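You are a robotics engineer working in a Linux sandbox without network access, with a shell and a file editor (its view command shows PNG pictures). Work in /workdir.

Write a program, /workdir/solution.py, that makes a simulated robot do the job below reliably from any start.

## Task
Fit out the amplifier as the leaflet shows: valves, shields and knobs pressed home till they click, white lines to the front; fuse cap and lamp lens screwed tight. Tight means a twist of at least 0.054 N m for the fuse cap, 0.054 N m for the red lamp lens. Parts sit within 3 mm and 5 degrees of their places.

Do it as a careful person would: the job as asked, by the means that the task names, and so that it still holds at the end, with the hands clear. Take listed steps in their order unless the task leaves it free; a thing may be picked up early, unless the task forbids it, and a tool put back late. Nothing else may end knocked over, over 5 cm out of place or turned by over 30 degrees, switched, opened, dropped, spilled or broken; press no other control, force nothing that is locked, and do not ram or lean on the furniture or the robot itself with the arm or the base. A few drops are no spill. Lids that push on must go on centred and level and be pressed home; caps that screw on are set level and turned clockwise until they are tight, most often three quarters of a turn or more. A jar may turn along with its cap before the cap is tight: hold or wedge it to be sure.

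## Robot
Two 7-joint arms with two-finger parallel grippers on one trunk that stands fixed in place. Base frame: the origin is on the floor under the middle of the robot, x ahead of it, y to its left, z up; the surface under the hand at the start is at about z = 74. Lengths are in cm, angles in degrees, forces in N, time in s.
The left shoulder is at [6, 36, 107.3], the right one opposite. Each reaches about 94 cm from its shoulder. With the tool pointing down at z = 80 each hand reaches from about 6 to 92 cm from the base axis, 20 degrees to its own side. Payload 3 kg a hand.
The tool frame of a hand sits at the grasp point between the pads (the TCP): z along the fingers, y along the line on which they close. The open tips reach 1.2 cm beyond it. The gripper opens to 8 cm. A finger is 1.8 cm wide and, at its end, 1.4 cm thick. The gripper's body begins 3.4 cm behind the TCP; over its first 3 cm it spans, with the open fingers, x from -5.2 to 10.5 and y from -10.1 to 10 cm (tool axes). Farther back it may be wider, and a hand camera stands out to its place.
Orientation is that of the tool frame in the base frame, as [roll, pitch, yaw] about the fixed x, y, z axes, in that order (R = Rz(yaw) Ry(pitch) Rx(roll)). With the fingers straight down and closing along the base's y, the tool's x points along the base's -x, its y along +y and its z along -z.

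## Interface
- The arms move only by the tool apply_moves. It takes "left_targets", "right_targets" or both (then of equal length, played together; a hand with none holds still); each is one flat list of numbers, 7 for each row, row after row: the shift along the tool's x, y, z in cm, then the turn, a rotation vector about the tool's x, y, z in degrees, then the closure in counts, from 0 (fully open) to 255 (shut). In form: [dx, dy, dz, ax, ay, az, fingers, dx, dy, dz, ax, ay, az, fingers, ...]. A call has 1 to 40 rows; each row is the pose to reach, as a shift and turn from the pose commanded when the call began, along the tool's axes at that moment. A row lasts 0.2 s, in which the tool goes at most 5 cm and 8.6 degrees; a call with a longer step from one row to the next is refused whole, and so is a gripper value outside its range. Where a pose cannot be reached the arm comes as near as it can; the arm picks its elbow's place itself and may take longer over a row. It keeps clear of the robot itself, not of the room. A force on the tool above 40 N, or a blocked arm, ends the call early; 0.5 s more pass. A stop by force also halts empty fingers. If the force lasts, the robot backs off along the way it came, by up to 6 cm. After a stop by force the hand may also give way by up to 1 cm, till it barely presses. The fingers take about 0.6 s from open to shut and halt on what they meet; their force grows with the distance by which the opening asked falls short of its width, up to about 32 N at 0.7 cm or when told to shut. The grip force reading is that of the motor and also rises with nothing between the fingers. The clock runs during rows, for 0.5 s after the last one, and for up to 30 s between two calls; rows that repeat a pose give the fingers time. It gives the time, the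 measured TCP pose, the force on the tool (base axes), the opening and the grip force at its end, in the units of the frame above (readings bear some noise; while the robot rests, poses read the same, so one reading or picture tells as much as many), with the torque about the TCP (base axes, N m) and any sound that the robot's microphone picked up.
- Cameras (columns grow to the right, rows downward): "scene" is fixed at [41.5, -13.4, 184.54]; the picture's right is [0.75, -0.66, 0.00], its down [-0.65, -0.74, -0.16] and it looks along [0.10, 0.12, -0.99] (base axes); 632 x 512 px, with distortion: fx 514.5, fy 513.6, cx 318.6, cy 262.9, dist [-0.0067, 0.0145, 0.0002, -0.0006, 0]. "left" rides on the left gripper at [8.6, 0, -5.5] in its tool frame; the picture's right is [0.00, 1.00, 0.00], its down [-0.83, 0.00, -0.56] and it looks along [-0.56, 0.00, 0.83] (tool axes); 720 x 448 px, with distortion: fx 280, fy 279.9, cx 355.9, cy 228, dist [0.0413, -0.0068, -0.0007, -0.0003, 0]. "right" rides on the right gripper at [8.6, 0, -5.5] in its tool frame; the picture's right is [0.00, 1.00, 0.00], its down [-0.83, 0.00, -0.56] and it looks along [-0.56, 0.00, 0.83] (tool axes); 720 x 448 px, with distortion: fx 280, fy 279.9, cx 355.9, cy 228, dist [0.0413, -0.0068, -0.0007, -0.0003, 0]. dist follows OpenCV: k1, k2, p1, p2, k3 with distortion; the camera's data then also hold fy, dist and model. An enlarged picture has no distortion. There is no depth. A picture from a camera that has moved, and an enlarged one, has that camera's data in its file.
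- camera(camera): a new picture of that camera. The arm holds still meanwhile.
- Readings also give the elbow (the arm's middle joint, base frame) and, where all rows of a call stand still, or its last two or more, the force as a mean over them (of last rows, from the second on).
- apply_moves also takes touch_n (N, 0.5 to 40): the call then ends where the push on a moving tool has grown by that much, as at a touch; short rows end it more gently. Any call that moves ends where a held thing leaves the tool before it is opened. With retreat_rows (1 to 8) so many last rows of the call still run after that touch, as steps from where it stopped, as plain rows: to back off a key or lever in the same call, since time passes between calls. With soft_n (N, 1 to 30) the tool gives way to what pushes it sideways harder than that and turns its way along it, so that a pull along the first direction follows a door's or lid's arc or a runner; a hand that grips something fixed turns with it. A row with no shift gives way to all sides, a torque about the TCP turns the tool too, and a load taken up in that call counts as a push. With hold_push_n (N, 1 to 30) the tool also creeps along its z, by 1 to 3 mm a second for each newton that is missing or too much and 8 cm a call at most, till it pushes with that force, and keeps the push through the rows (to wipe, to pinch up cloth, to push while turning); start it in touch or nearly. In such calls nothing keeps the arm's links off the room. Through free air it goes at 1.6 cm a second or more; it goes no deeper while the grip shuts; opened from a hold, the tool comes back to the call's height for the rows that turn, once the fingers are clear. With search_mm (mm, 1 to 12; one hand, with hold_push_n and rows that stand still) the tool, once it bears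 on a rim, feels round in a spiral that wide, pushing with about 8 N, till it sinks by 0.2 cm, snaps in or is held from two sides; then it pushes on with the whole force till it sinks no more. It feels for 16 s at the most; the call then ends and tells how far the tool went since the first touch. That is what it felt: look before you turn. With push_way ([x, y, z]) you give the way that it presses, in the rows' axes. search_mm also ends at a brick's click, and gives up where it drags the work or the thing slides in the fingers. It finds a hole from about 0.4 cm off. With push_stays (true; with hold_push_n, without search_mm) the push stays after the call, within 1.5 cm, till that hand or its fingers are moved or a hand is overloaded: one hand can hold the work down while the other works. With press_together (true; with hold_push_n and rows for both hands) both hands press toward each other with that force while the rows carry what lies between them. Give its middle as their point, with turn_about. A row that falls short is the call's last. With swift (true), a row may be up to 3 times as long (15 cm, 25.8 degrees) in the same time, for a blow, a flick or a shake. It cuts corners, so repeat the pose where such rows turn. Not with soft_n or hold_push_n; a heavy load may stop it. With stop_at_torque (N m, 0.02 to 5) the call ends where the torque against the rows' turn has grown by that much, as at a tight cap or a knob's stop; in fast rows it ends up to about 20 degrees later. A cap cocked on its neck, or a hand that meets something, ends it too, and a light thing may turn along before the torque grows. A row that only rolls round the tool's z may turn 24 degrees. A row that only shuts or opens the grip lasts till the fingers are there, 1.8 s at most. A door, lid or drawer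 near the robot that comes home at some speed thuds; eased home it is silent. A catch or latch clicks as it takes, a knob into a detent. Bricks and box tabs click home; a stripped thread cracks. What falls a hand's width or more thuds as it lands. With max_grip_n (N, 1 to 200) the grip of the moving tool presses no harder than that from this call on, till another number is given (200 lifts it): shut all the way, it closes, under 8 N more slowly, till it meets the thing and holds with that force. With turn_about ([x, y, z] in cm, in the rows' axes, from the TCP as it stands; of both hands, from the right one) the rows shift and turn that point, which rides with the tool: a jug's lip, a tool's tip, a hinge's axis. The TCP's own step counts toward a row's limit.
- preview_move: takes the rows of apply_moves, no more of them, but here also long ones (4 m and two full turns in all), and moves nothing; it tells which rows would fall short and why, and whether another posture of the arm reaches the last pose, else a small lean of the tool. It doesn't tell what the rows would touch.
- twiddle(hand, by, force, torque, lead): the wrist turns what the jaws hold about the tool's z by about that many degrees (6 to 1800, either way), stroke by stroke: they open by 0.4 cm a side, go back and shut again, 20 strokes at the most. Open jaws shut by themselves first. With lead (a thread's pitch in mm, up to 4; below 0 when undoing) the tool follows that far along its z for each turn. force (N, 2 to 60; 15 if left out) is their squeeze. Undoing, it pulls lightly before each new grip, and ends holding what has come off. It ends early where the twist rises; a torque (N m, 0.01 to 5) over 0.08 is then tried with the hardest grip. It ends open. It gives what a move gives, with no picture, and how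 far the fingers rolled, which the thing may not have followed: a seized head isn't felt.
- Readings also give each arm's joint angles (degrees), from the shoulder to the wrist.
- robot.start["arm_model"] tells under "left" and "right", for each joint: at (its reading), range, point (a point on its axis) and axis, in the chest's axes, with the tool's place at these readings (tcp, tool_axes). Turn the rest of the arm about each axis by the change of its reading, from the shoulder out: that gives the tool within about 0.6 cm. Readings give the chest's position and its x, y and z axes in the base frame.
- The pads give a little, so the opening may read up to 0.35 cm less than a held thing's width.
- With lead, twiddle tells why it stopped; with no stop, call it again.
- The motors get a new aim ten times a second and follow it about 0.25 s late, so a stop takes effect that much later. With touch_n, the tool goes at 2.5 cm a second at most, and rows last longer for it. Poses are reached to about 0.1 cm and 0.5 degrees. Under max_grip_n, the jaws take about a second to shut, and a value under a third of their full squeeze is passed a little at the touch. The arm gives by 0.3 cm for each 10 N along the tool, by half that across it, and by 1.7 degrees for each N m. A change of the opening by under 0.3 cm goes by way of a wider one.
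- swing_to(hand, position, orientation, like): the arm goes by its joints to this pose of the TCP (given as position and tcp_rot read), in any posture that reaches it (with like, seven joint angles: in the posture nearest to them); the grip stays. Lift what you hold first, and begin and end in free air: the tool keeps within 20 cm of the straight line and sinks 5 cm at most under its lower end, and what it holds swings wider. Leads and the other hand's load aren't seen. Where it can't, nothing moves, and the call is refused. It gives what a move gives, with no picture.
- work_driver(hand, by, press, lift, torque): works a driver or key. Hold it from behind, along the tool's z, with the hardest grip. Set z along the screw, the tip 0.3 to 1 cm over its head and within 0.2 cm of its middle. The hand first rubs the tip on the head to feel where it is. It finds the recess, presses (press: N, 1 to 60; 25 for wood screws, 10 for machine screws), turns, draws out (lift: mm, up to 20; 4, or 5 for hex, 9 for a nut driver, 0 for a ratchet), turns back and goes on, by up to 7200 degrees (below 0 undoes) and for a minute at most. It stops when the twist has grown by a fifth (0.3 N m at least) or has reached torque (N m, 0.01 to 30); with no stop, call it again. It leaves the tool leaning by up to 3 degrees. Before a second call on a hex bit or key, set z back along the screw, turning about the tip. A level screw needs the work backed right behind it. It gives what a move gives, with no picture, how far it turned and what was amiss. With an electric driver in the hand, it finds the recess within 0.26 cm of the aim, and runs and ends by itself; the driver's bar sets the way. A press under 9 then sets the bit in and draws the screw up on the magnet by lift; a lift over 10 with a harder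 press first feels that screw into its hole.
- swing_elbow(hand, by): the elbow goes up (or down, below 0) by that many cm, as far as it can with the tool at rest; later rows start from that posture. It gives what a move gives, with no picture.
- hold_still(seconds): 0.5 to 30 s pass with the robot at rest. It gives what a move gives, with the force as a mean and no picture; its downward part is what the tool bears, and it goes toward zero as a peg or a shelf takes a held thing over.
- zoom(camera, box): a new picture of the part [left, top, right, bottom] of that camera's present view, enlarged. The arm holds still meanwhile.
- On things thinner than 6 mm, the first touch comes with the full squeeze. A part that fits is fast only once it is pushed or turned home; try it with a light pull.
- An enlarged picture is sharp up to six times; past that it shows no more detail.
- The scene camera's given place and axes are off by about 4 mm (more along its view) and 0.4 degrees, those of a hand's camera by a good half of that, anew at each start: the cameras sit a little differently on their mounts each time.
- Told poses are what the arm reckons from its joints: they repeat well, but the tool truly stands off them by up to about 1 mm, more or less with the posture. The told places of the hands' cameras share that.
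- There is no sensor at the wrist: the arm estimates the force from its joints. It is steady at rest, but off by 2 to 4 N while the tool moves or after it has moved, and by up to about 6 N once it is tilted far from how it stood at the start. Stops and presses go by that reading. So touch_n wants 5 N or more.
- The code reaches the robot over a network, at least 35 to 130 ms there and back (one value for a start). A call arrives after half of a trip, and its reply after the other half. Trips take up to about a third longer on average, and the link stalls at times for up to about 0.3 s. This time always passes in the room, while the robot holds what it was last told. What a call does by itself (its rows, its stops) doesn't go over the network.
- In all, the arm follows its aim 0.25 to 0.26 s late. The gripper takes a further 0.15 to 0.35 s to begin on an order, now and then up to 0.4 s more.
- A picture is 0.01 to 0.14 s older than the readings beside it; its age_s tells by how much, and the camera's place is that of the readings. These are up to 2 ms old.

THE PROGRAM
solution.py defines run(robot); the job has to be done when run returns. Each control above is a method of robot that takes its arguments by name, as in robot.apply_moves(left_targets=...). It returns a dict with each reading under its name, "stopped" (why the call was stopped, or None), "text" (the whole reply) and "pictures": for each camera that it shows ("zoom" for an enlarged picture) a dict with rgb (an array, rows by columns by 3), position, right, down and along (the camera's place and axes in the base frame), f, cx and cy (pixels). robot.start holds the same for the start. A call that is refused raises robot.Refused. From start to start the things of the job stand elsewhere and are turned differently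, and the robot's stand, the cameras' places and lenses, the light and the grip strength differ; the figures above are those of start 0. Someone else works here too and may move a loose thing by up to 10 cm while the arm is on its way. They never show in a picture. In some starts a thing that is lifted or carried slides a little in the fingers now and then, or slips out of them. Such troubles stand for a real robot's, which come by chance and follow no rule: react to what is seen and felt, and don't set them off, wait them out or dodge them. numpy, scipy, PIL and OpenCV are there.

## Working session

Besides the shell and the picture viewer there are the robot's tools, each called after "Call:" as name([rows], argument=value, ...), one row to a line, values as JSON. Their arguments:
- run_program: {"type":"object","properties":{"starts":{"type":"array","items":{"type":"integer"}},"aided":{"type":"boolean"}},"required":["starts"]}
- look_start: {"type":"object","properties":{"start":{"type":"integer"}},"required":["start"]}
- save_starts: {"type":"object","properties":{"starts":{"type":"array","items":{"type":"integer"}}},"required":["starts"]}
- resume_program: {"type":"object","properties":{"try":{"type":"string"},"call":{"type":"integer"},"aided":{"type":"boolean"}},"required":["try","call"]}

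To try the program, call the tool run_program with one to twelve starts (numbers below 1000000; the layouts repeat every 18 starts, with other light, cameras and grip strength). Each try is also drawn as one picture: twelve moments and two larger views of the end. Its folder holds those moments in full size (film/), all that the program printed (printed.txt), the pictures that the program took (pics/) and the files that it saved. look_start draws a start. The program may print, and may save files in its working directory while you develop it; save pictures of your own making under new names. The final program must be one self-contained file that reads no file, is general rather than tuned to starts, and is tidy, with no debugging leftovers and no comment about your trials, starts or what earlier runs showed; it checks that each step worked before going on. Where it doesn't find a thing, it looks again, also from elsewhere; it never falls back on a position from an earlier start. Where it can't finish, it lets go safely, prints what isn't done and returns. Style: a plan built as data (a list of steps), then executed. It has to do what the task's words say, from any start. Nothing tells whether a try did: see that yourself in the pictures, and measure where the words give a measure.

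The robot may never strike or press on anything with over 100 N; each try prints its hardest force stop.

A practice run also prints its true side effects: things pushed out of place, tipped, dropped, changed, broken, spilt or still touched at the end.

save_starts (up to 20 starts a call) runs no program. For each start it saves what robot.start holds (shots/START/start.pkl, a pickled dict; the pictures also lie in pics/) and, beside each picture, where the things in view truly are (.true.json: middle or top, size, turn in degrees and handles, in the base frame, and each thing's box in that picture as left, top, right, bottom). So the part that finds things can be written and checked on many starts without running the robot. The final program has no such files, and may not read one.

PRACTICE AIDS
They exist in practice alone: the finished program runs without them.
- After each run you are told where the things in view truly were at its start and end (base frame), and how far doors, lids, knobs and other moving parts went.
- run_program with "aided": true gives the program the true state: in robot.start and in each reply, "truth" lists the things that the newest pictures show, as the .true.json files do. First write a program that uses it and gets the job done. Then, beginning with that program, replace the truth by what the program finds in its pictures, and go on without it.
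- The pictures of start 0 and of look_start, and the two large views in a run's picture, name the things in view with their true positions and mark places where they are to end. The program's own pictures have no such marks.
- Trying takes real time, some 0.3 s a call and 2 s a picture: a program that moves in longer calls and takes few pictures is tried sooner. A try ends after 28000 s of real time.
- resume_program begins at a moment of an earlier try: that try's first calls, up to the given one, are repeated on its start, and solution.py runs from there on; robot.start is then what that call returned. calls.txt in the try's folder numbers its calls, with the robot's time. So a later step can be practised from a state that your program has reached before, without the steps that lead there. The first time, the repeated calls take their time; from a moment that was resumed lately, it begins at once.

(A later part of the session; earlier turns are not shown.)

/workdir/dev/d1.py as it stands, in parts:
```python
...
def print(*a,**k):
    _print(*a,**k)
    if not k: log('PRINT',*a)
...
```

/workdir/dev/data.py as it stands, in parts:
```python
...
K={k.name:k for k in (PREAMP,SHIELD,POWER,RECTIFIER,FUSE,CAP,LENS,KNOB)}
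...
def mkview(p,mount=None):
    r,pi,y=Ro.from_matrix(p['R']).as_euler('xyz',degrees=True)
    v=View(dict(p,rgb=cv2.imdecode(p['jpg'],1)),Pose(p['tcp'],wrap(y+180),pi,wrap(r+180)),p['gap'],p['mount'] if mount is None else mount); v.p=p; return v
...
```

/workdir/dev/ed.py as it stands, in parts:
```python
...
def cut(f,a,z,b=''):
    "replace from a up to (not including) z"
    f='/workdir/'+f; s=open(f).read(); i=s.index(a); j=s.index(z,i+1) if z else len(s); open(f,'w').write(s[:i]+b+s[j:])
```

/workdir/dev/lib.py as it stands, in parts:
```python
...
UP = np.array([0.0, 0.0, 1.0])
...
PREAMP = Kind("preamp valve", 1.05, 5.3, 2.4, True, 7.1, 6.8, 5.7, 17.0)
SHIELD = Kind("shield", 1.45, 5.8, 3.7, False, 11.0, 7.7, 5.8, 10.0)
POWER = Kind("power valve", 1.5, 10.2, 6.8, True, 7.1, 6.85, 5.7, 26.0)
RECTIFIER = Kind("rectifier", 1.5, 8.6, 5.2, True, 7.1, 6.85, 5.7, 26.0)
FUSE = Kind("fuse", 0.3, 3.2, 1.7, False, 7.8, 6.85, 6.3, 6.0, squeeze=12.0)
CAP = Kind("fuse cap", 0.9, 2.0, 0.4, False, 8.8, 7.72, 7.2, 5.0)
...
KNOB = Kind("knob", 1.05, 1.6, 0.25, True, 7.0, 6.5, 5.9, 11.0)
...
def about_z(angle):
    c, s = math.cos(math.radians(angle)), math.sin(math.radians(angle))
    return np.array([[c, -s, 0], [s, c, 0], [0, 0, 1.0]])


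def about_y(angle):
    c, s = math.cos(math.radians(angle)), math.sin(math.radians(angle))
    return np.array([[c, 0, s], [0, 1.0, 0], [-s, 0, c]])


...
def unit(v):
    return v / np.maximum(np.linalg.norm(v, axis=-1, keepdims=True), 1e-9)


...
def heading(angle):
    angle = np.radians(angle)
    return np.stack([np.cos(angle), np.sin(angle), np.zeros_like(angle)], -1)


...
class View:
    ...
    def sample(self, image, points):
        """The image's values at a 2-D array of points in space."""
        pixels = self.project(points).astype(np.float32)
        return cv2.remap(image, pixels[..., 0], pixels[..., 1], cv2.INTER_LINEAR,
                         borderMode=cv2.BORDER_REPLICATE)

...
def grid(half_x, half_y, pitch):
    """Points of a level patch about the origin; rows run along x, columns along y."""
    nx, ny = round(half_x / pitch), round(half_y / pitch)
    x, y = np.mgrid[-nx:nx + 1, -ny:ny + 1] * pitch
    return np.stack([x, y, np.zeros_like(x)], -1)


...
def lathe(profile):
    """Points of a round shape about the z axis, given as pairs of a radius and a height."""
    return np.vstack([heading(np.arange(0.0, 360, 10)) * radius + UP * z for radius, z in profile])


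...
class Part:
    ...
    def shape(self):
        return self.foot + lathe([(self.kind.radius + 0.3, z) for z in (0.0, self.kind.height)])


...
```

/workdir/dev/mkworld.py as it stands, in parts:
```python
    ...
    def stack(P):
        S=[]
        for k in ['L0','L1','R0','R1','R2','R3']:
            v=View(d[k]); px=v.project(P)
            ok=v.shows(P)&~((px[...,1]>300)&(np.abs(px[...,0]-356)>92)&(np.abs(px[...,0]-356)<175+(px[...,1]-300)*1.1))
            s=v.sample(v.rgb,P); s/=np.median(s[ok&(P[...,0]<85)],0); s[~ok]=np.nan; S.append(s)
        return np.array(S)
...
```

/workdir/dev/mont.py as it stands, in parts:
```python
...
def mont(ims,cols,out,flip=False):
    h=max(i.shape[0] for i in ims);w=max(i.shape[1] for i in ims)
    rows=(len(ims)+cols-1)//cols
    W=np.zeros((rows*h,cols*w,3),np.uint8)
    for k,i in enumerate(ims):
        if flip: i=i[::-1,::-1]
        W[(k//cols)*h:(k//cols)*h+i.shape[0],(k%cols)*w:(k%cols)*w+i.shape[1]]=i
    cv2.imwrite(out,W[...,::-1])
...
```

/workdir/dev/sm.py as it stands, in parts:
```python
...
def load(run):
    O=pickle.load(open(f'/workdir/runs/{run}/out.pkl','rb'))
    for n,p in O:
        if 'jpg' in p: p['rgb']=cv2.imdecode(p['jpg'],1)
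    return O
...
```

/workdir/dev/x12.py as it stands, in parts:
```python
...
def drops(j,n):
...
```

```bash
cd /workdir && cat dev/data.py dev/sm.py dev/t17.py dev/ed.py; cat dev/mock.py dev/mock2.py; ls; ls runs 2>/dev/null | tail -15
```

```text
import pickle,cv2,numpy as np,glob,functools
from scipy.spatial.transform import Rotation as Ro
from lib import *
np.set_printoptions(precision=2,suppress=True,linewidth=200)
K={k.name:k for k in (PREAMP,SHIELD,POWER,RECTIFIER,FUSE,CAP,LENS,KNOB)}
TN={PREAMP:'small preamp valve',SHIELD:'valve shield',POWER:'black power valve',RECTIFIER:'red rectifier valve',FUSE:'fuse',CAP:'fuse cap',LENS:'red lamp lens',KNOB:'cream knob'}
@functools.lru_cache(4)
def raw(run): return pickle.load(open(f"/workdir/runs/{run.replace('_','_start')}/out.pkl",'rb'))
def runs(p): return sorted(f.split('/')[-2].replace('start','') for f in glob.glob(f'/workdir/runs/{p}_start*/out.pkl'))
def mkview(p,mount=None):
    r,pi,y=Ro.from_matrix(p['R']).as_euler('xyz',degrees=True)
    v=View(dict(p,rgb=cv2.imdecode(p['jpg'],1)),Pose(p['tcp'],wrap(y+180),pi,wrap(r+180)),p['gap'],p['mount'] if mount is None else mount); v.p=p; return v
def room_of(s):
    return Room(Frame(*s['amp']),Frame(*s['rack']),Frame(*s['leaflet']),[Part(K[n],f,t,ft) for n,f,t,ft in s['parts']])
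def show(v,s=1):
    return cv2.resize(np.clip(v.rgb*150,0,255).astype(np.uint8),None,fx=s,fy=s,interpolation=cv2.INTER_AREA)
def arms(run):
    st=pickle.load(open('/workdir/shots/0/start.pkl','rb')); return [Arm(None,s,dict(st)) for s in ('right','left')]
# montage of snaps: sm.py cols scale RUN:idx,idx|RUN:name ...
import sys,pickle,cv2,numpy as np
from mont import mont
def load(run):
    O=pickle.load(open(f'/workdir/runs/{run}/out.pkl','rb'))
    for n,p in O:
        if 'jpg' in p: p['rgb']=cv2.imdecode(p['jpg'],1)
    return O
if __name__=='__main__':
    s=float(sys.argv[2]); ims=[]
    for a in sys.argv[3:]:
        run,sel=a.split(':'); O=load(run.replace('_','_start'))
        I=[int(i) for i in sel.split(',')] if sel[-1].isdigit() else [i for i,o in enumerate(O) if any(w in o[0] for w in sel.split(','))]
        for i in I:
            im=O[i][1]['rgb'][::-1,::-1].astype(float); im=np.clip(im/np.percentile(im,85)*150,0,255).astype(np.uint8)
            im=cv2.resize(im,(int(720*s),int(448*s)),interpolation=cv2.INTER_AREA); cv2.putText(im,f'{run} {i} {O[i][0]}',(3,14),0,.45,(0,255,0),1); ims.append(im)
    mont(ims,int(sys.argv[1]),'/workdir/v/a.png')
from data import *
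from mont import mont
S=[]
for run in runs('023'):
    O=raw(run); st=[(i,p) for i,(n,p) in enumerate(O) if n=='state']
    for b,(i,s) in enumerate(st[1:]):
        for k,(kind,t,g) in enumerate(s['D']):
            V=[p for n,p in O if n.startswith('close%d.%d'%(b,k))]
            if t: S.append(dict(run=run,b=b,kind=kind,t=t,V=V,state=s))
pickle.dump(S,open('/workdir/survey/drops.pkl','wb'))
for k in K: print(k,[(i,s['t']['tilt'],round(s['t']['centre'][2]-74,1),len(s['V'])) for i,s in enumerate(S) if s['kind']==k])
ims=[]
for k in K:
    L=[s for s in S if s['kind']==k and s['V'] and 70<s['t']['tilt']<110 and s['run']!='023_17']
    L.sort(key=lambda s:s['t']['centre'][2]); s=L[0]; c=np.array(s['t']['centre']); h=K[k].height/2+.9
    v=mkview(s['V'][0]); im=np.clip(v.sample(v.rgb,grid(h,h,h/150)+c)*150,0,255).astype(np.uint8); ims.append(im)
mont(ims,4,'/workdir/v/a.png')
def sub(f,a,b):
    f='/workdir/'+f; s=open(f).read(); assert s.count(a)==1,(f,s.count(a),a); open(f,'w').write(s.replace(a,b,1))
def cut(f,a,z,b=''):
    "replace from a up to (not including) z"
    f='/workdir/'+f; s=open(f).read(); i=s.index(a); j=s.index(z,i+1) if z else len(s); open(f,'w').write(s[:i]+b+s[j:])
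# kinematic smoke test of solution.py: mock.py LAYOUT
import sys,os,pickle,numpy as np,types
from scipy.spatial.transform import Rotation as Ro
n=int(sys.argv[1]); os.makedirs(f'/tmp/mock{n}',exist_ok=True); os.chdir(f'/tmp/mock{n}')
sys.path[:0]=['/workdir','/workdir/dev']
import solution as S, world
r0=world.mkroom(n); K={k.name:k for k in vars(S).values() if isinstance(k,S.Kind)}
parts=[S.Part(K[p.kind.name],p.foot,p.turn) for p in r0.parts]; F=lambda f:S.Frame(f.origin,f.yaw)
class Bot:
    class Refused(Exception): pass
    def __init__(s):
        s.start=pickle.load(open(f'/workdir/shots/{n}/start.pkl','rb')); s.r=dict(s.start); s.held={}; s.r['text']=''
        s.P={h:np.array(s.r[h+'_position']) for h in('left','right')}; s.R={h:Ro.from_euler('xyz',s.r[h+'_tcp_rot'],degrees=True) for h in s.P}
    def apply_moves(s,left_targets=None,right_targets=None,**k):
        h='left' if left_targets else 'right'; T=np.reshape(left_targets or right_targets,(-1,7)); assert len(T)<=40; s.r['text']=''
        D=np.vstack([np.zeros(7),T]); assert np.linalg.norm(np.diff(D[:,:3],axis=0),axis=1).max()<=5
        Q=Ro.from_rotvec(D[:,3:6],degrees=True); assert np.degrees((Q[:-1].inv()*Q[1:]).magnitude()).max()<=8.6
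        s.P[h]=s.P[h]+s.R[h].apply(T[-1,:3]); s.R[h]=s.R[h]*Q[-1]; gap=8*(1-T[-1,6]/255); P=s.P[h].copy(); f=0; e=s.R[h].as_euler('xyz',degrees=True)
        if gap>0.01: s.held.pop(h,None)
        elif h not in s.held:
            p=min(parts,key=lambda p:np.linalg.norm(p.foot+[0,0,p.kind.tips+1.2]-P)-2*p.kind.radius); s.held[h]=(p,P[2]-p.foot[2],p.turn-e[2])
        if h in s.held:
            p,dz,dt=s.held[h]; gap=2*p.kind.radius; on=np.all(np.abs(r0.amp.from_base(P)[:2])<(9,16))
            floor=74+(p.kind.home+.4*(p.kind in(S.CAP,S.LENS))-.5*(p.kind is S.FUSE) if on else 0)+dz
            if P[2]<floor:
                f=22*(floor-P[2]); P[2]=floor
                if on and not p.fitted and p.kind not in(S.CAP,S.LENS,S.FUSE): s.r['text']='heard: snap'; p.fitted=True
            p.foot=P-[0,0,dz]; p.turn=dt+e[2]
        s.r.update({h+'_position':P,h+'_tcp_rot':e,h+'_finger_gap':gap,h+'_ft_force':[0,0,f],h+'_ft_torque':[0,0,.2*(gap<1.9)]}); s.r['clock']+=.6+.2*len(T); return dict(s.r)
    def hold_still(s,seconds): s.r['text']=''; s.r['clock']+=seconds; return dict(s.r)
    def camera(s,camera): return {'pictures':s.start['pictures']}
    def zoom(s,camera,box): return {'pictures':{'zoom':s.start['pictures'][camera]}}
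def fake(name,f):
    if not hasattr(S,name): return
    real=getattr(S,name); cnt=[0]
    def g(*a,**k):
        cnt[0]+=1
        if cnt[0]<3:
            try: real(*a,**k)
            except S.Trouble: pass
        return f(*a,**k)
    setattr(S,name,g)
fake('spot_amplifier',lambda *a:F(r0.amp)); fake('calibrate',lambda *a:(F(r0.amp),np.zeros(6))); fake('spot_leaflet',lambda *a:F(r0.leaflet))
fake('spot_rack',lambda *a:F(r0.rack)); fake('fit_rack',lambda *a:F(r0.rack)); fake('spot_clutter',lambda *a:[])
fake('spot_parts',lambda v,k,s:[(1,p.foot) for p in parts if p.kind is k and p.foot[2]<75])
fake('fit_part',lambda v,k,near,*a:min((p for p in parts if p.kind is k),key=lambda p:np.linalg.norm(p.foot-near)).frame)
fake('line_turn',lambda v,top:(S.wrap(min(parts,key=lambda p:np.linalg.norm(p.top-top)).turn),3))
if os.path.exists('/workdir/dev/mock2.py'): exec(open('/workdir/dev/mock2.py').read())
b=Bot(); S.run(b); print('clock',b.r['clock'])
_bi=Bot.__init__
def _i(s):
    _bi(s); s.start['truth']=[{'name':'valve shield','centre':next(p for p in parts if p.kind is S.SHIELD).foot}]
Bot.__init__=_i
Bot.swing_to=lambda s,**k:dict(s.r)
__pycache__
build.sh
dev
pics
runs
shots
solution.py
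src
start0
survey
v
022_start6
022_start7
022_start8
022_start9
023_start1
023_start12
023_start13
023_start14
023_start16
023_start17
023_start2
023_start3
023_start4
023_start7
023_start8
```

```bash
cd /workdir/dev && python3 - <<'E'
from data import *
from mont import mont
S=pickle.load(open('/workdir/survey/drops.pkl','rb'))
for k in K: print(k,[(i,round(s['t']['tilt']),round(s['t']['centre'][2]-74,1),len(s['V'])) for i,s in enumerate(S) if s['kind']==k])
ims=[]
for k in K:
    L=[s for s in S if s['kind']==k and s['V'] and 70<s['t']['tilt']<110 and s['run']!='023_17']
    if not L: continue
    L.sort(key=lambda s:s['t']['centre'][2]); s=L[0]; c=np.array(s['t']['centre']); h=K[k].height/2+.9
    v=mkview(s['V'][0]); im=np.clip(v.sample(v.rgb,grid(h,h,h/150)+c)*150,0,255).astype(np.uint8); ims.append(im)
    print(k,s['t'])
mont(ims,4,'/workdir/v/a.png')
E
cat mont.py
```

```text
preamp valve [(5, 91, 2.8, 0), (11, 91, 1.0, 3), (16, 91, 1.0, 3), (22, 90, 1.1, 3), (27, 91, 6.6, 3), (32, 90, 1.1, 3), (37, 90, 1.1, 0), (45, 91, 6.6, 3), (50, 91, 6.6, 0)]
shield [(0, 90, 1.5, 3), (6, 90, 7.1, 3), (13, 90, 1.5, 3), (17, 90, 1.5, 3), (24, 0, 2.9, 3), (28, 90, 1.5, 3), (34, 0, 2.9, 0), (40, 90, 1.5, 3), (47, 90, 1.5, 3)]
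power valve [(3, 92, 1.6, 2), (9, 92, 1.6, 3), (20, 92, 3.4, 3), (30, 93, 1.6, 3), (43, 92, 7.2, 3)]
rectifier [(15, 94, 1.6, 3), (26, 114, 8.3, 3), (36, 92, 7.2, 0), (49, 92, 1.6, 0)]
fuse [(4, 90, 0.3, 0), (10, 90, 0.3, 2), (21, 90, 0.3, 3), (31, 90, 0.3, 3), (44, 90, 0.3, 3)]
fuse cap [(2, 90, 0.9, 3), (8, 0, 1.0, 3), (19, 90, 6.5, 3), (42, 0, 1.0, 3)]
lamp lens []
knob [(1, 180, 0.8, 3), (7, 0, 0.8, 3), (12, 0, 6.4, 3), (14, 88, 1.0, 3), (18, 180, 0.8, 2), (23, 0, 0.8, 3), (25, 180, 6.4, 3), (29, 0, 0.8, 3), (33, 180, 0.8, 2), (35, 88, 1.0, 0), (38, 0, 0.8, 0), (39, 0, 0.8, 0), (41, 88, 6.6, 3), (46, 180, 6.4, 3), (48, 0, 0.8, 2)]
preamp valve {'name': 'small preamp valve', 'centre': [61.0, 28.8, 75.0], 'size': [2.1, 2.1, 5.3], 'yaw': -4.0, 'tilt': 91, 'foot_top_z': [73.6, 76.5]}
shield {'name': 'valve shield', 'centre': [84.1, -31.2, 75.5], 'size': [2.9, 2.9, 5.8], 'yaw': -46.0, 'tilt': 90, 'foot_top_z': [73.5, 77.4]}
power valve {'name': 'black power valve', 'centre': [44.5, 4.0, 75.6], 'size': [3.3, 3.3, 10.2], 'yaw': 178.0, 'tilt': 92, 'foot_top_z': [73.1, 78.1]}
rectifier {'name': 'red rectifier valve', 'centre': [52.1, 1.1, 75.6], 'size': [3.3, 3.3, 8.6], 'yaw': -45.0, 'tilt': 94, 'foot_top_z': [73.2, 78.1]}
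fuse {'name': 'fuse', 'centre': [58.1, 25.7, 74.3], 'size': [0.6, 0.6, 3.2], 'yaw': 139.0, 'tilt': 90, 'foot_top_z': [74.0, 74.6]}
fuse cap {'name': 'fuse cap', 'centre': [48.4, -25.8, 74.9], 'size': [1.8, 1.8, 2.0], 'yaw': -111.0, 'tilt': 90, 'foot_top_z': [73.8, 75.9]}
knob {'name': 'cream knob', 'centre': [52.7, 16.3, 75.0], 'size': [2.0, 2.0, 1.6], 'yaw': 8.0, 'tilt': 88, 'foot_top_z': [73.5, 76.5]}
import pickle,sys,numpy as np,cv2
def mont(ims,cols,out,flip=False):
    h=max(i.shape[0] for i in ims);w=max(i.shape[1] for i in ims)
    rows=(len(ims)+cols-1)//cols
    W=np.zeros((rows*h,cols*w,3),np.uint8)
    for k,i in enumerate(ims):
        if flip: i=i[::-1,::-1]
        W[(k//cols)*h:(k//cols)*h+i.shape[0],(k%cols)*w:(k%cols)*w+i.shape[1]]=i
    cv2.imwrite(out,W[...,::-1])
if __name__=='__main__':
    o=pickle.load(open(sys.argv[1],'rb'))
    mont([o[n]['rgb'] for n in sys.argv[4:]],int(sys.argv[3]),sys.argv[2],True)
```

View /workdir/v/a.png

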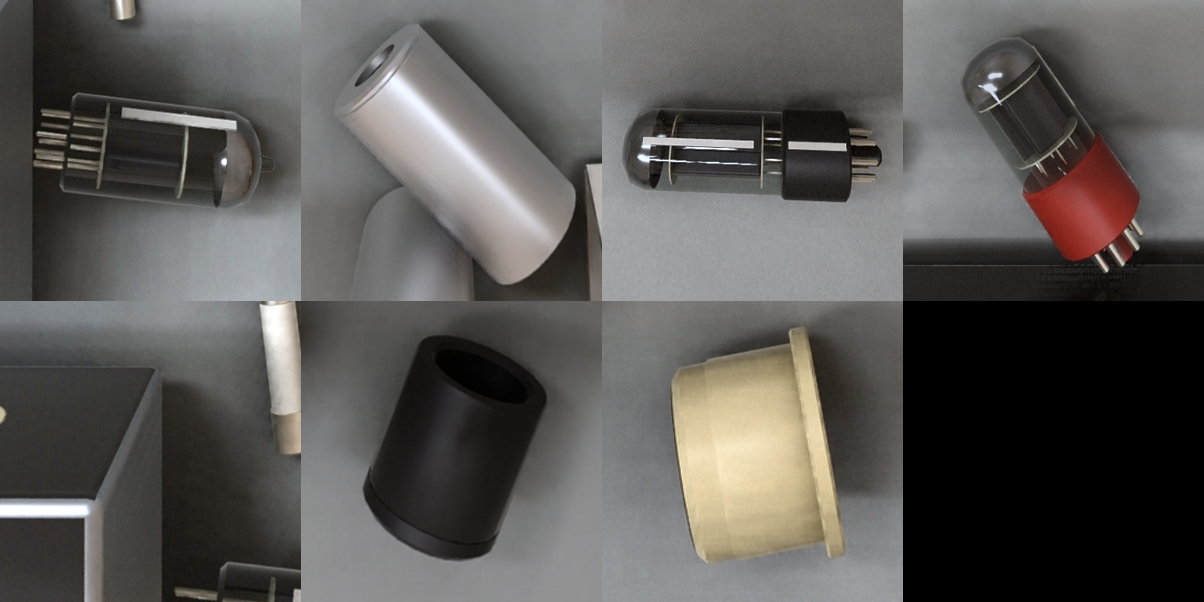

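```bash
cd /workdir/dev && cat > f1.py <<'E'
from data import *
from mont import mont
@dataclass(eq=False)
class Part:
    kind: Kind
    foot: np.ndarray
    turn: float = 0.0
    tilt: float = 0.0
    fitted: bool = False
    def to_base(s,p): return np.asarray(p,float)@(about_z(s.turn)@about_y(-s.tilt)).T+s.foot
    @property
    def middle(s): return s.to_base(UP*s.kind.height/2)
    @property
    def axis(s): return s.to_base(UP)-s.foot
    def about(s,middle,**k):
        p=replace(s,**k); return replace(p,foot=p.foot+middle-p.middle)
GLASS,DARK,BLACK,HOLE,STEEL,PINS,RED,CREAM,WHITE=(-1.0,0,0),(-1.4,0,0),(-1.6,0,0),(-2.3,0,0),(0.1,0,0),(-0.5,0.02,0.03),(-0.6,.38,0.02),(0.1,.04,.12),(0.45,0,0.02)
LOOKS={PREAMP:((0.66,0,PINS),(0.66,0.72,PINS),(1.05,0.72,GLASS),(1.05,1.55,GLASS),(1.05,4.1,DARK),(0.9,4.55,GLASS),(0.55,4.87,GLASS),(0.15,5.0,GLASS)),
 SHIELD:((1.3,0,DARK),(1.45,0,STEEL),(1.45,5.7,STEEL),(1.35,5.8,STEEL),(0.7,5.8,DARK)),
 POWER:((0.4,0,BLACK),(0.4,0.3,BLACK),(1.0,0.3,PINS),(1.0,1.4,PINS),(1.65,1.4,BLACK),(1.65,3.6,BLACK),(1.5,3.6,GLASS),(1.5,8.9,GLASS),(1.3,9.55,GLASS),(0.75,10.03,GLASS),(0.1,10.2,GLASS)),
 RECTIFIER:((0.4,0,BLACK),(0.4,0.3,BLACK),(1.0,0.3,PINS),(1.0,1.4,PINS),(1.65,1.4,RED),(1.65,3.6,RED),(1.5,3.6,GLASS),(1.5,7.3,GLASS),(1.3,7.95,GLASS),(0.75,8.43,GLASS),(0.1,8.6,GLASS)),
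 FUSE:((0.32,0,PINS),(0.32,0.6,PINS),(0.3,2.6,WHITE),(0.32,3.2,PINS)),
 CAP:((0.65,0,HOLE),(0.9,0,BLACK),(0.9,1.9,BLACK),(0.8,2.0,BLACK)),
 KNOB:((0.35,0,PINS),(1.15,0,CREAM),(1.15,0.2,CREAM),(1.02,0.2,CREAM),(1.0,1.6,CREAM),(0.88,1.6,BLACK))}
def paint(view,part,half,pitch):
    n=round(half/pitch); c=part.middle; im=np.zeros((2*n+1,2*n+1,4),np.float32)
    L=LOOKS[part.kind]; pts=part.to_base(lathe([l[:2] for l in L])).reshape(len(L),-1,3)
    flat=view.eye+(pts-view.eye)*((c[2]-view.eye[2])/(pts[...,2:]-view.eye[2]))
    cells=(((flat-c)[...,1::-1]/pitch+n)*16).astype(np.int32)
    eye=(view.eye-part.foot)@part.axis
    bands=[(cells[i-(i>0 and L[i-1][1]<z):i+1],col,(z+L[max(i-1,0)][1])/2+1e-4*i) for i,(r,z,col) in enumerate(L)]
    for ce,col,z in sorted(bands,key=lambda b:-abs(b[2]-eye)):
        cv2.fillConvexPoly(im,cv2.convexHull(ce.reshape(-1,2)),(*col,1),shift=4)
    return im
def grain(im,soft,sig=1.2):
    im=cv2.GaussianBlur(im,(0,0),sig); a,b=np.gradient(im,axis=(0,1))
    return (np.stack([(a*a-b*b).sum(-1),2*(a*b).sum(-1)],-1)/((a*a+b*b).sum(-1,keepdims=True)+soft**2)).astype(np.float32)
W=np.array([1,4,4],np.float32)
PAR=dict(soft=.03,ws=.1,wc=3.,wz=.15)
def match(views,part,reach,detail=False):
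    k=part.kind; pitch=max(k.radius/14,.045); half=.75*math.hypot(k.height,2*k.radius)+.3; n=round(half/pitch); m=round(reach/pitch); tot=0; D=[]
    for v in views:
        if not hasattr(v,'col'): v.col=np.dstack([v.shade,v.red,v.yellow])
        T=paint(v,part,half,pitch); I=v.sample(v.col,grid((n+m)*pitch,(n+m)*pitch,pitch)+part.middle)
        gt=grain(T*np.float32([1,4,4,1]),.12); gi=grain(I*W,PAR['soft'])
        e=cv2.matchTemplate(gi,gt,cv2.TM_CCORR)/np.linalg.norm(gt,axis=-1).sum()
        M=T[...,3]/T[...,3].sum(); cc=lambda a,b:cv2.matchTemplate(np.ascontiguousarray(a,np.float32),np.ascontiguousarray(b,np.float32),cv2.TM_CCORR)
        sq=[cc(I[...,c]**2,M)-2*cc(I[...,c],M*T[...,c])+(M*T[...,c]**2).sum() for c in range(3)]
        ms=cc(I[...,0],M)-(M*T[...,0]).sum()
        D.append([e,ms**2,sq[0]-ms**2,sq[1]+sq[2]])
    D=np.mean(D,0); tot=D[0]-PAR['ws']*D[1]-PAR['wz']*D[2]-PAR['wc']*D[3]
    i=np.unravel_index(tot.argmax(),tot.shape); p=replace(part,foot=part.foot+(*((np.array(i)-m)*pitch),0))
    return (tot[i],p,D[:,i[0],i[1]]) if detail else (tot[i],p)
def find(views,kind,near,floors,reach=2.0):
    H=[Part(kind,near).about(np.r_[near[:2],f+(kind.radius if tilt==90 else kind.height/2)],turn=turn,tilt=tilt) for f in floors for turn,tilt in [(0,0),(0,180)]+[(t,90) for t in range(0,360,10)]]
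    R=sorted((match(views,p,reach) for p in H),key=lambda r:-r[0])[:5]; out=[]
    for s,p in R:
        s,p=match(views,p,.4)
        for st in (1,.5,.25):
            for dt,dl,dz in ((5,0,0),(0,5,0),(0,0,.3))[2*(p.tilt in(0,180)):]:
                s,p=max([(s,p)]+[match(views,p.about(p.middle+UP*dz*g,turn=p.turn+dt*g,tilt=p.tilt+dl*g),.3) for g in(st,-st)],key=lambda r:r[0])
        out.append((s,p))
    return sorted(out,key=lambda r:-r[0])
def overlay(v,p,size=150):
    h=p.kind.height/2+1.2; im=np.clip(v.sample(v.rgb,grid(h,h,2*h/size)+p.middle)*150,0,255).astype(np.uint8)
    T=paint(v,p,h,2*h/size); e=(np.abs(np.diff(T,axis=0,append=T[-1:])).sum(-1)+np.abs(np.diff(T,axis=1,append=T[:,-1:])).sum(-1))>.1
    im[e]=(im[e]*.4+np.array([0,255,0])*.6); return im
E
cat > t18.py <<'E'
from f1 import *
import time,sys
from multiprocessing import Pool
cv2.setNumThreads(1)
S=pickle.load(open('/workdir/survey/drops.pkl','rb'))
def one(i):
    s=S[i]; V=[mkview(p) for p in s['V']]; k=K[s['kind']]; c=np.array(s['t']['centre']); R=np.random.default_rng(i)
    f=74+min((0,1.8,5.6),key=lambda f:abs(c[2]-74-f-(k.radius if 45<s['t']['tilt']<135 else k.height/2)))
    t=time.time(); o=find(V,k,c+R.uniform(-1.2,1.2,3),[f]); sc,p=o[0]
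    alt=[a for a,q in o if q.axis@p.axis<.9]
    ims=[overlay(v,p,110) for v in V[:2]]; im=np.hstack(ims); cv2.putText(im,str(i),(2,12),0,.45,(255,255,0),1)
    return '%d %s T%d | %.2f alt %.2f tilt %.0f err %s %s %.0fs'%(i,k.name[:6],s['t']['tilt'],sc,max(alt,default=0),p.tilt,(p.middle-c).round(1),match(V,p,.2,True)[2].round(2),time.time()-t),im,(i,p.foot,p.turn,p.tilt)
with Pool(2) as P: R=P.map(one,sorted([i for i,s in enumerate(S) if s['V']],key=lambda i:S[i]['kind']),1)
for r in R: print(r[0])
mont([r[1] for r in R],6,'/workdir/v/a.png'); pickle.dump([r[2] for r in R],open('/workdir/survey/dropfit.pkl','wb'))
E
export OMP_NUM_THREADS=1 OPENBLAS_NUM_THREADS=1; time timeout 550 python3 t18.py
```

```text
10 fuse T90 | 0.22 alt 0.11 tilt 180 err [-1.2  0.4  1.8] [0.29 0.32 0.29 0.  ] 4s
21 fuse T90 | 0.46 alt 0.45 tilt 88 err [0.  0.1 0. ] [0.51 0.   0.36 0.  ] 6s
31 fuse T90 | 0.49 alt 0.48 tilt 88 err [-0.   0.1 -0.1] [0.53 0.01 0.31 0.  ] 6s
44 fuse T90 | 0.50 alt 0.49 tilt 88 err [ 0.1 -0.  -0.1] [0.55 0.01 0.3  0.  ] 6s
2 fuse c T90 | 0.77 alt 0.74 tilt 90 err [-0.1  0.  -0.1] [0.81 0.2  0.12 0.  ] 3s
8 fuse c T0 | 0.77 alt 0.60 tilt 0 err [-0.  0.  0.] [0.81 0.25 0.13 0.  ] 3s
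19 fuse c T90 | 0.42 alt 0.37 tilt 90 err [ 0.1  0.1 -0.1] [0.48 0.23 0.28 0.  ] 4s
42 fuse c T0 | 0.82 alt 0.64 tilt 0 err [ 0.   0.  -0.1] [0.86 0.14 0.11 0.  ] 3s
1 knob T180 | 0.70 alt 0.41 tilt 180 err [-0.  0.  0.] [0.74 0.01 0.15 0.  ] 2s
7 knob T0 | 0.61 alt 0.44 tilt 0 err [-0.1  0.1  0. ] [0.7  0.1  0.47 0.  ] 2s
12 knob T0 | 0.56 alt 0.36 tilt 0 err [-0.1 -0.1  0. ] [0.67 0.02 0.69 0.  ] 2s
14 knob T88 | 0.63 alt 0.49 tilt 86 err [-0. -0. -0.] [0.66 0.01 0.13 0.  ] 3s
18 knob T180 | 0.64 alt 0.42 tilt 180 err [-0.1 -0.   0. ] [0.69 0.05 0.17 0.01] 2s
23 knob T0 | 0.63 alt 0.44 tilt 0 err [ 0.   0.  -0.1] [0.72 0.06 0.52 0.  ] 2s
25 knob T180 | 0.55 alt 0.28 tilt 180 err [0. 0. 0.] [0.61 0.01 0.28 0.  ] 2s
29 knob T0 | 0.53 alt 0.30 tilt 0 err [-0.   0.   0.1] [0.65 0.04 0.66 0.  ] 2s
33 knob T180 | 0.71 alt 0.42 tilt 180 err [0.  0.1 0. ] [0.75 0.01 0.15 0.01] 2s
41 knob T88 | 0.57 alt 0.40 tilt 95 err [-0.1  0.  -0. ] [0.64 0.16 0.27 0.  ] 3s
46 knob T180 | 0.66 alt 0.34 tilt 180 err [-0. -0.  0.] [0.7  0.05 0.18 0.  ] 3s
48 knob T0 | 0.61 alt 0.42 tilt 0 err [ 0.   0.1 -0.1] [0.72 0.03 0.67 0.  ] 1s
3 power  T92 | 0.60 alt 0.48 tilt 94 err [-0.  -0.1  0.1] [0.67 0.07 0.4  0.  ] 5s
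9 power  T92 | 0.50 alt 0.34 tilt 92 err [-0.1  0.  -0. ] [0.55 0.1  0.27 0.  ] 7s
20 power  T92 | 0.45 alt 0.31 tilt 91 err [ 0.1 -0.1 -0.1] [0.5  0.06 0.24 0.  ] 7s
30 power  T93 | 0.54 alt 0.42 tilt 96 err [ 0.   0.2 -0.3] [0.58 0.12 0.21 0.  ] 7s
43 power  T92 | 0.30 alt 0.16 tilt 92 err [-0.1  0.1 -0.2] [0.36 0.03 0.36 0.  ] 7s
11 preamp T91 | 0.36 alt 0.36 tilt 89 err [ 0.1  0.9 -0.2] [0.42 0.17 0.25 0.  ] 5s
16 preamp T91 | 0.39 alt 0.33 tilt 89 err [0.3 0.1 0. ] [0.43 0.24 0.14 0.  ] 6s
22 preamp T90 | 0.38 alt 0.38 tilt 91 err [-0.   0.1 -0. ] [0.45 0.33 0.21 0.  ] 5s
27 preamp T91 | 0.29 alt 0.23 tilt 91 err [0.1 0.  0. ] [0.34 0.19 0.22 0.  ] 5s
32 preamp T90 | 0.50 alt 0.42 tilt 89 err [-0.1 -0.1 -0. ] [0.58 0.11 0.36 0.  ] 5s
45 preamp T91 | 0.29 alt 0.27 tilt 81 err [ 0.4  0.1 -0.2] [0.35 0.27 0.15 0.  ] 5s
15 rectif T94 | 0.53 alt 0.28 tilt 98 err [-0.2 -0.1 -0. ] [0.59 0.02 0.18 0.01] 5s
26 rectif T114 | 0.12 alt 0.05 tilt 95 err [-0.4  1.  -1.2] [0.23 0.02 0.19 0.03] 5s
0 shield T90 | 0.52 alt 0.47 tilt 90 err [-0.1  0.1 -0.1] [0.53 0.   0.11 0.  ] 4s
6 shield T90 | 0.35 alt 0.33 tilt 90 err [ 0.1  0.  -0.1] [0.41 0.08 0.34 0.  ] 4s
13 shield T90 | 0.51 alt 0.47 tilt 92 err [ 0.  -0.1 -0. ] [0.52 0.01 0.08 0.  ] 4s
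17 shield T90 | 0.52 alt 0.47 tilt 90 err [0.1 0.  0. ] [0.54 0.   0.09 0.  ] 4s
24 shield T0 | 0.50 alt 0.29 tilt 0 err [ 0. -0.  0.] [0.51 0.02 0.15 0.  ] 4s
28 shield T90 | 0.47 alt 0.42 tilt 90 err [-0.1  0.2 -0.1] [0.49 0.01 0.15 0.  ] 4s
40 shield T90 | 0.54 alt 0.48 tilt 90 err [-0.1 -0.1 -0.1] [0.55 0.   0.09 0.  ] 4s
47 shield T90 | 0.49 alt 0.46 tilt 89 err [ 0.1 -0.  -0.4] [0.52 0.03 0.21 0.  ] 4s
real	1m27.208s
user	2m47.099s
sys	0m0.322s
```

View /workdir/v/a.png

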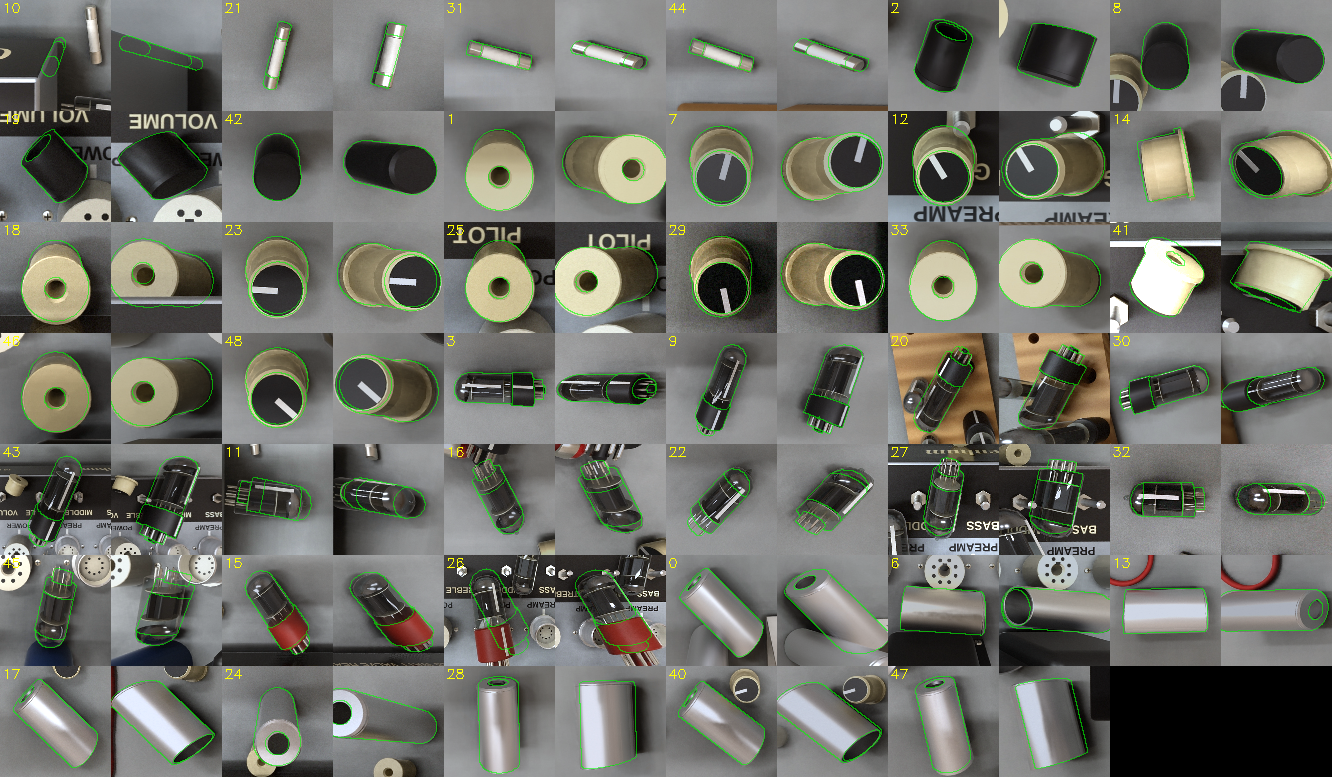

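```bash
cd /workdir/dev && cat > t19.py <<'E'
from f1 import *
S=pickle.load(open('/workdir/survey/drops.pkl','rb')); F={f[0]:f[1:] for f in pickle.load(open('/workdir/survey/dropfit.pkl','rb'))}
def side(v,p,sc):
    a=p.axis; d=unit(v.eye-p.middle); n=unit(np.cross(a,d)); k=p.kind
    z,r=np.meshgrid(np.arange(-.5,k.height+.5,1/sc),np.arange(-k.radius-.45,k.radius+.45,1/sc))
    im=np.clip(v.sample(v.rgb,p.foot+z[...,None]*a+r[...,None]*n)**.8*190,0,255).astype(np.uint8)
    for zz in np.arange(0,k.height+.1,.5): x=int((zz+.5)*sc); cv2.line(im,(x,0),(x,10 if zz%1==0 else 5),(0,255,0))
    cv2.putText(im,'%.0f'%np.degrees(np.arcsin(a@d)),(2,im.shape[0]-4),0,.45,(255,255,0),1); return im
ims=[]
for i in (32,22,11,16,27,45,3,9,15,21,14,13):
    s=S[i]; k=K[s['kind']]; p=Part(k,*F[i]); c=np.array(s['t']['centre'])
    if k is PREAMP: p=p.about(c,turn=p.turn+180*(i in(11,22)),tilt=91)
    v=min((mkview(q) for q in s['V']),key=lambda v:abs(unit(v.eye-c)@p.axis)); ims.append(side(v,p,min(440/(k.height+1),220/(2*k.radius+.9))))
mont(ims,3,'/workdir/v/a.png')
E
python3 t19.py
```

```text
(no output)
```

View /workdir/v/a.png

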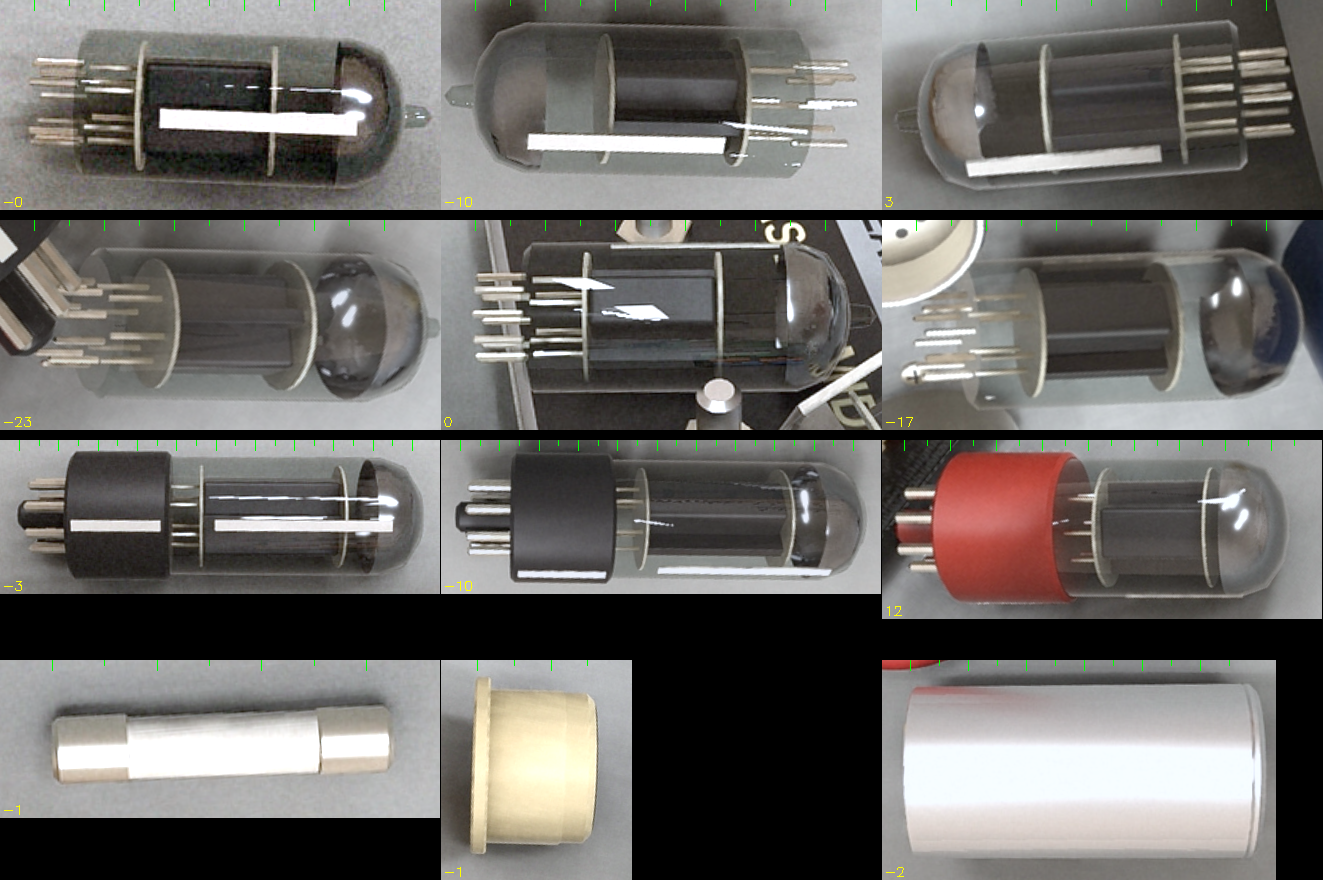

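```bash
cd /workdir/dev && python3 - <<'E'
from ed import *
cut('dev/f1.py','GLASS,DARK','def grain','''GLASS,DARK,BLACK,HOLE,STEEL,PINS,RED,CREAM,WHITE=(-0.9,0,0),(-1.3,0,0),(-1.7,0,0),(-2.4,0,0),(0.1,0,0),(-0.3,0.02,0.03),(-0.6,.38,0.02),(0.1,.04,.12),(0.45,0,0.02)
def drum(r,a,b): return lathe(((r,a),(r,b)))
def dome(r,a,b): return lathe([(r*math.cos(t),a+(b-a)*math.sin(t)) for t in np.radians([0,25,50,80])])
def valve(r,ring,neck,low,high,top):
    return [(GLASS,np.vstack([drum(r,neck,neck),dome(r,top-.93*r,top)])),(DARK,dome(.94*r,top-.93*r,top-.06)),(DARK,drum(.57*r,low+.05,high-.05)),*((PINS,drum(.86*r,z-.05,z+.05)) for z in(low,high)),
      *((PINS,drum(.09*ring,.1,min(neck,1.25))+way*ring) for way in heading(np.arange(10.,360,60)))]
LOOKS={PREAMP:valve(1.05,.6,.68,1.55,3.45,5.27),
 POWER:valve(1.5,.88,3.8,4.6,8.15,10.2)+[(BLACK,drum(.4,0,1.25)),(BLACK,drum(1.63,1.25,3.8))],
 RECTIFIER:valve(1.5,.88,3.8,4.6,6.9,8.6)+[(RED,drum(.4,0,1.25)),(RED,drum(1.63,1.25,3.8))],
 SHIELD:[(STEEL,drum(1.45,0,5.7)),(DARK,drum(1.3,0,0)),(STEEL,drum(1.45,0,5.7)),(PINS,drum(1.35,5.7,5.8)),(BLACK,drum(.7,5.8,5.8))],
 FUSE:[(WHITE,drum(.3,.72,2.48)),(STEEL,drum(.32,0,.72)),(WHITE,drum(.3,.72,2.48)),(STEEL,drum(.32,2.48,3.2))],
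 CAP:[(BLACK,drum(.9,0,2)),(HOLE,drum(.65,0,0)),(BLACK,drum(.9,0,2))],
 KNOB:[(CREAM,drum(1.,.2,1.6)),(GLASS,drum(.35,0,0)),(CREAM,drum(1.15,0,.2)),(CREAM,drum(1.,.2,1.6)),(DARK,drum(.88,1.6,1.6))]}
def paint(view,part,half,pitch):
    n=round(half/pitch); c=part.middle; im=np.zeros((2*n+1,2*n+1,4),np.float32)
    eye=(view.eye-part.foot)@part.axis; first,*rest=LOOKS[part.kind]
    for col,pts in [first]+sorted(rest,key=lambda b:-abs(b[1][:,2].mean()-eye)):
        pts=part.to_base(pts); flat=view.eye+(pts-view.eye)*((c[2]-view.eye[2])/(pts[...,2:]-view.eye[2]))
        cv2.fillConvexPoly(im,cv2.convexHull((((flat-c)[...,1::-1]/pitch+n)*16).astype(np.int32)),(*col,1),shift=4)
    return im
''')
cut('dev/f1.py','def find','def overlay','''def refine(views,p,steps):
    best=lambda L:max(L,key=lambda r:r[0]); s,p=match(views,p,.4)
    for st in steps:
        for dt,dl,dz in ((5,0,0),(0,5,0),(0,0,.3))[2*(p.tilt in(0,180)):]:
            s,p=best([(s,p)]+[match(views,p.about(p.middle+UP*dz*g,turn=p.turn+dt*g,tilt=p.tilt+dl*g),.2+.2*st) for g in(st,-st)])
    return s,p
def find(views,kind,near,floors,reach=2.0):
    H=[Part(kind,near).about(np.r_[near[:2],f+(kind.radius if tilt==90 else kind.height/2)],turn=turn,tilt=tilt) for f in floors for turn,tilt in [(0,0),(0,180)]+[(t,90) for t in range(0,360,12)]]
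    R=sorted((match(views,p,reach) for p in H),key=lambda r:-r[0])[:4]
    out=sorted([refine(views,p,(2,1,.5)) for s,p in R],key=lambda r:-r[0]); p=out[0][1]
    out+=[refine(views,q,(1,1,.5,.25)) for q in (p,p.about(p.middle,turn=p.turn+180,tilt=180-p.tilt))]
    return sorted(out,key=lambda r:-r[0])
''')
E
export OMP_NUM_THREADS=1 OPENBLAS_NUM_THREADS=1; time timeout 550 python3 t18.py | grep -v knob
```

```text
10 fuse T90 | 0.29 alt 0.29 tilt 0 err [-1.2  0.4  2.7] [0.37 0.72 0.06 0.  ] 3s
21 fuse T90 | 0.59 alt 0.59 tilt 91 err [0.  0.1 0. ] [0.63 0.04 0.21 0.  ] 7s
31 fuse T90 | 0.59 alt 0.59 tilt 90 err [-0.1  0.  -0.1] [0.62 0.06 0.2  0.  ] 7s
44 fuse T90 | 0.59 alt 0.59 tilt 89 err [ 0.1 -0.   0. ] [0.62 0.08 0.16 0.  ] 7s
2 fuse c T90 | 0.73 alt 0.71 tilt 92 err [-0.1  0.  -0.1] [0.79 0.31 0.14 0.  ] 4s
8 fuse c T0 | 0.73 alt 0.58 tilt 0 err [-0.   0.  -0.1] [0.79 0.37 0.14 0.  ] 2s
19 fuse c T90 | 0.39 alt 0.35 tilt 90 err [ 0.1  0.1 -0.1] [0.48 0.36 0.3  0.  ] 4s
42 fuse c T0 | 0.79 alt 0.63 tilt 0 err [-0.   0.  -0.2] [0.84 0.24 0.12 0.  ] 3s
3 power  T92 | 0.51 alt 0.31 tilt 92 err [-0.  -0.1  0. ] [0.59 0.15 0.42 0.  ] 6s
9 power  T92 | 0.43 alt 0.18 tilt 92 err [-0.1  0.  -0.1] [0.5  0.17 0.33 0.  ] 9s
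20 power  T92 | 0.42 alt 0.18 tilt 91 err [ 0.  -0.1 -0.1] [0.49 0.13 0.31 0.  ] 9s
30 power  T93 | 0.49 alt 0.25 tilt 94 err [-0.1  0.2 -0.2] [0.55 0.23 0.26 0.  ] 9s
43 power  T92 | 0.28 alt 0.02 tilt 92 err [-0.1  0.1 -0.2] [0.35 0.09 0.41 0.  ] 8s
11 preamp T91 | 0.32 alt 0.25 tilt 91 err [-0.1 -0.  -0. ] [0.37 0.02 0.32 0.  ] 6s
16 preamp T91 | 0.38 alt 0.27 tilt 90 err [0.1 0.1 0. ] [0.42 0.06 0.23 0.  ] 6s
22 preamp T90 | 0.37 alt 0.24 tilt 90 err [-0.   0.1 -0. ] [0.42 0.1  0.27 0.  ] 7s
27 preamp T91 | 0.28 alt 0.17 tilt 90 err [0.1 0.  0. ] [0.34 0.03 0.32 0.  ] 7s
32 preamp T90 | 0.43 alt 0.34 tilt 92 err [-0.1  0.  -0. ] [0.51 0.02 0.44 0.  ] 7s
45 preamp T91 | 0.32 alt 0.22 tilt 90 err [ 0.  -0.   0.1] [0.36 0.1  0.19 0.  ] 6s
15 rectif T94 | 0.44 alt 0.14 tilt 95 err [-0.1 -0.1 -0. ] [0.54 0.02 0.25 0.02] 7s
26 rectif T114 | 0.42 alt -0.06 tilt 115 err [-0.   0.1 -0. ] [0.49 0.04 0.19 0.01] 7s
0 shield T90 | 0.51 alt 0.48 tilt 90 err [-0.1  0.1 -0.1] [0.53 0.   0.12 0.  ] 5s
6 shield T90 | 0.35 alt 0.33 tilt 90 err [ 0.1  0.  -0.1] [0.41 0.08 0.33 0.  ] 4s
13 shield T90 | 0.52 alt 0.49 tilt 91 err [ 0.   0.  -0.1] [0.53 0.   0.08 0.  ] 4s
17 shield T90 | 0.52 alt 0.48 tilt 90 err [ 0.1  0.  -0. ] [0.53 0.   0.14 0.  ] 4s
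24 shield T0 | 0.49 alt 0.30 tilt 0 err [ 0. -0.  0.] [0.53 0.01 0.28 0.  ] 3s
28 shield T90 | 0.47 alt 0.44 tilt 92 err [-0.1  0.2 -0.2] [0.49 0.01 0.15 0.  ] 5s
40 shield T90 | 0.53 alt 0.48 tilt 90 err [-0.1 -0.1 -0.1] [0.55 0.   0.1  0.  ] 5s
47 shield T90 | 0.48 alt 0.47 tilt 90 err [ 0.1  0.1 -0.4] [0.52 0.03 0.22 0.  ] 5s
real	1m38.552s
user	3m10.529s
sys	0m0.150s
```

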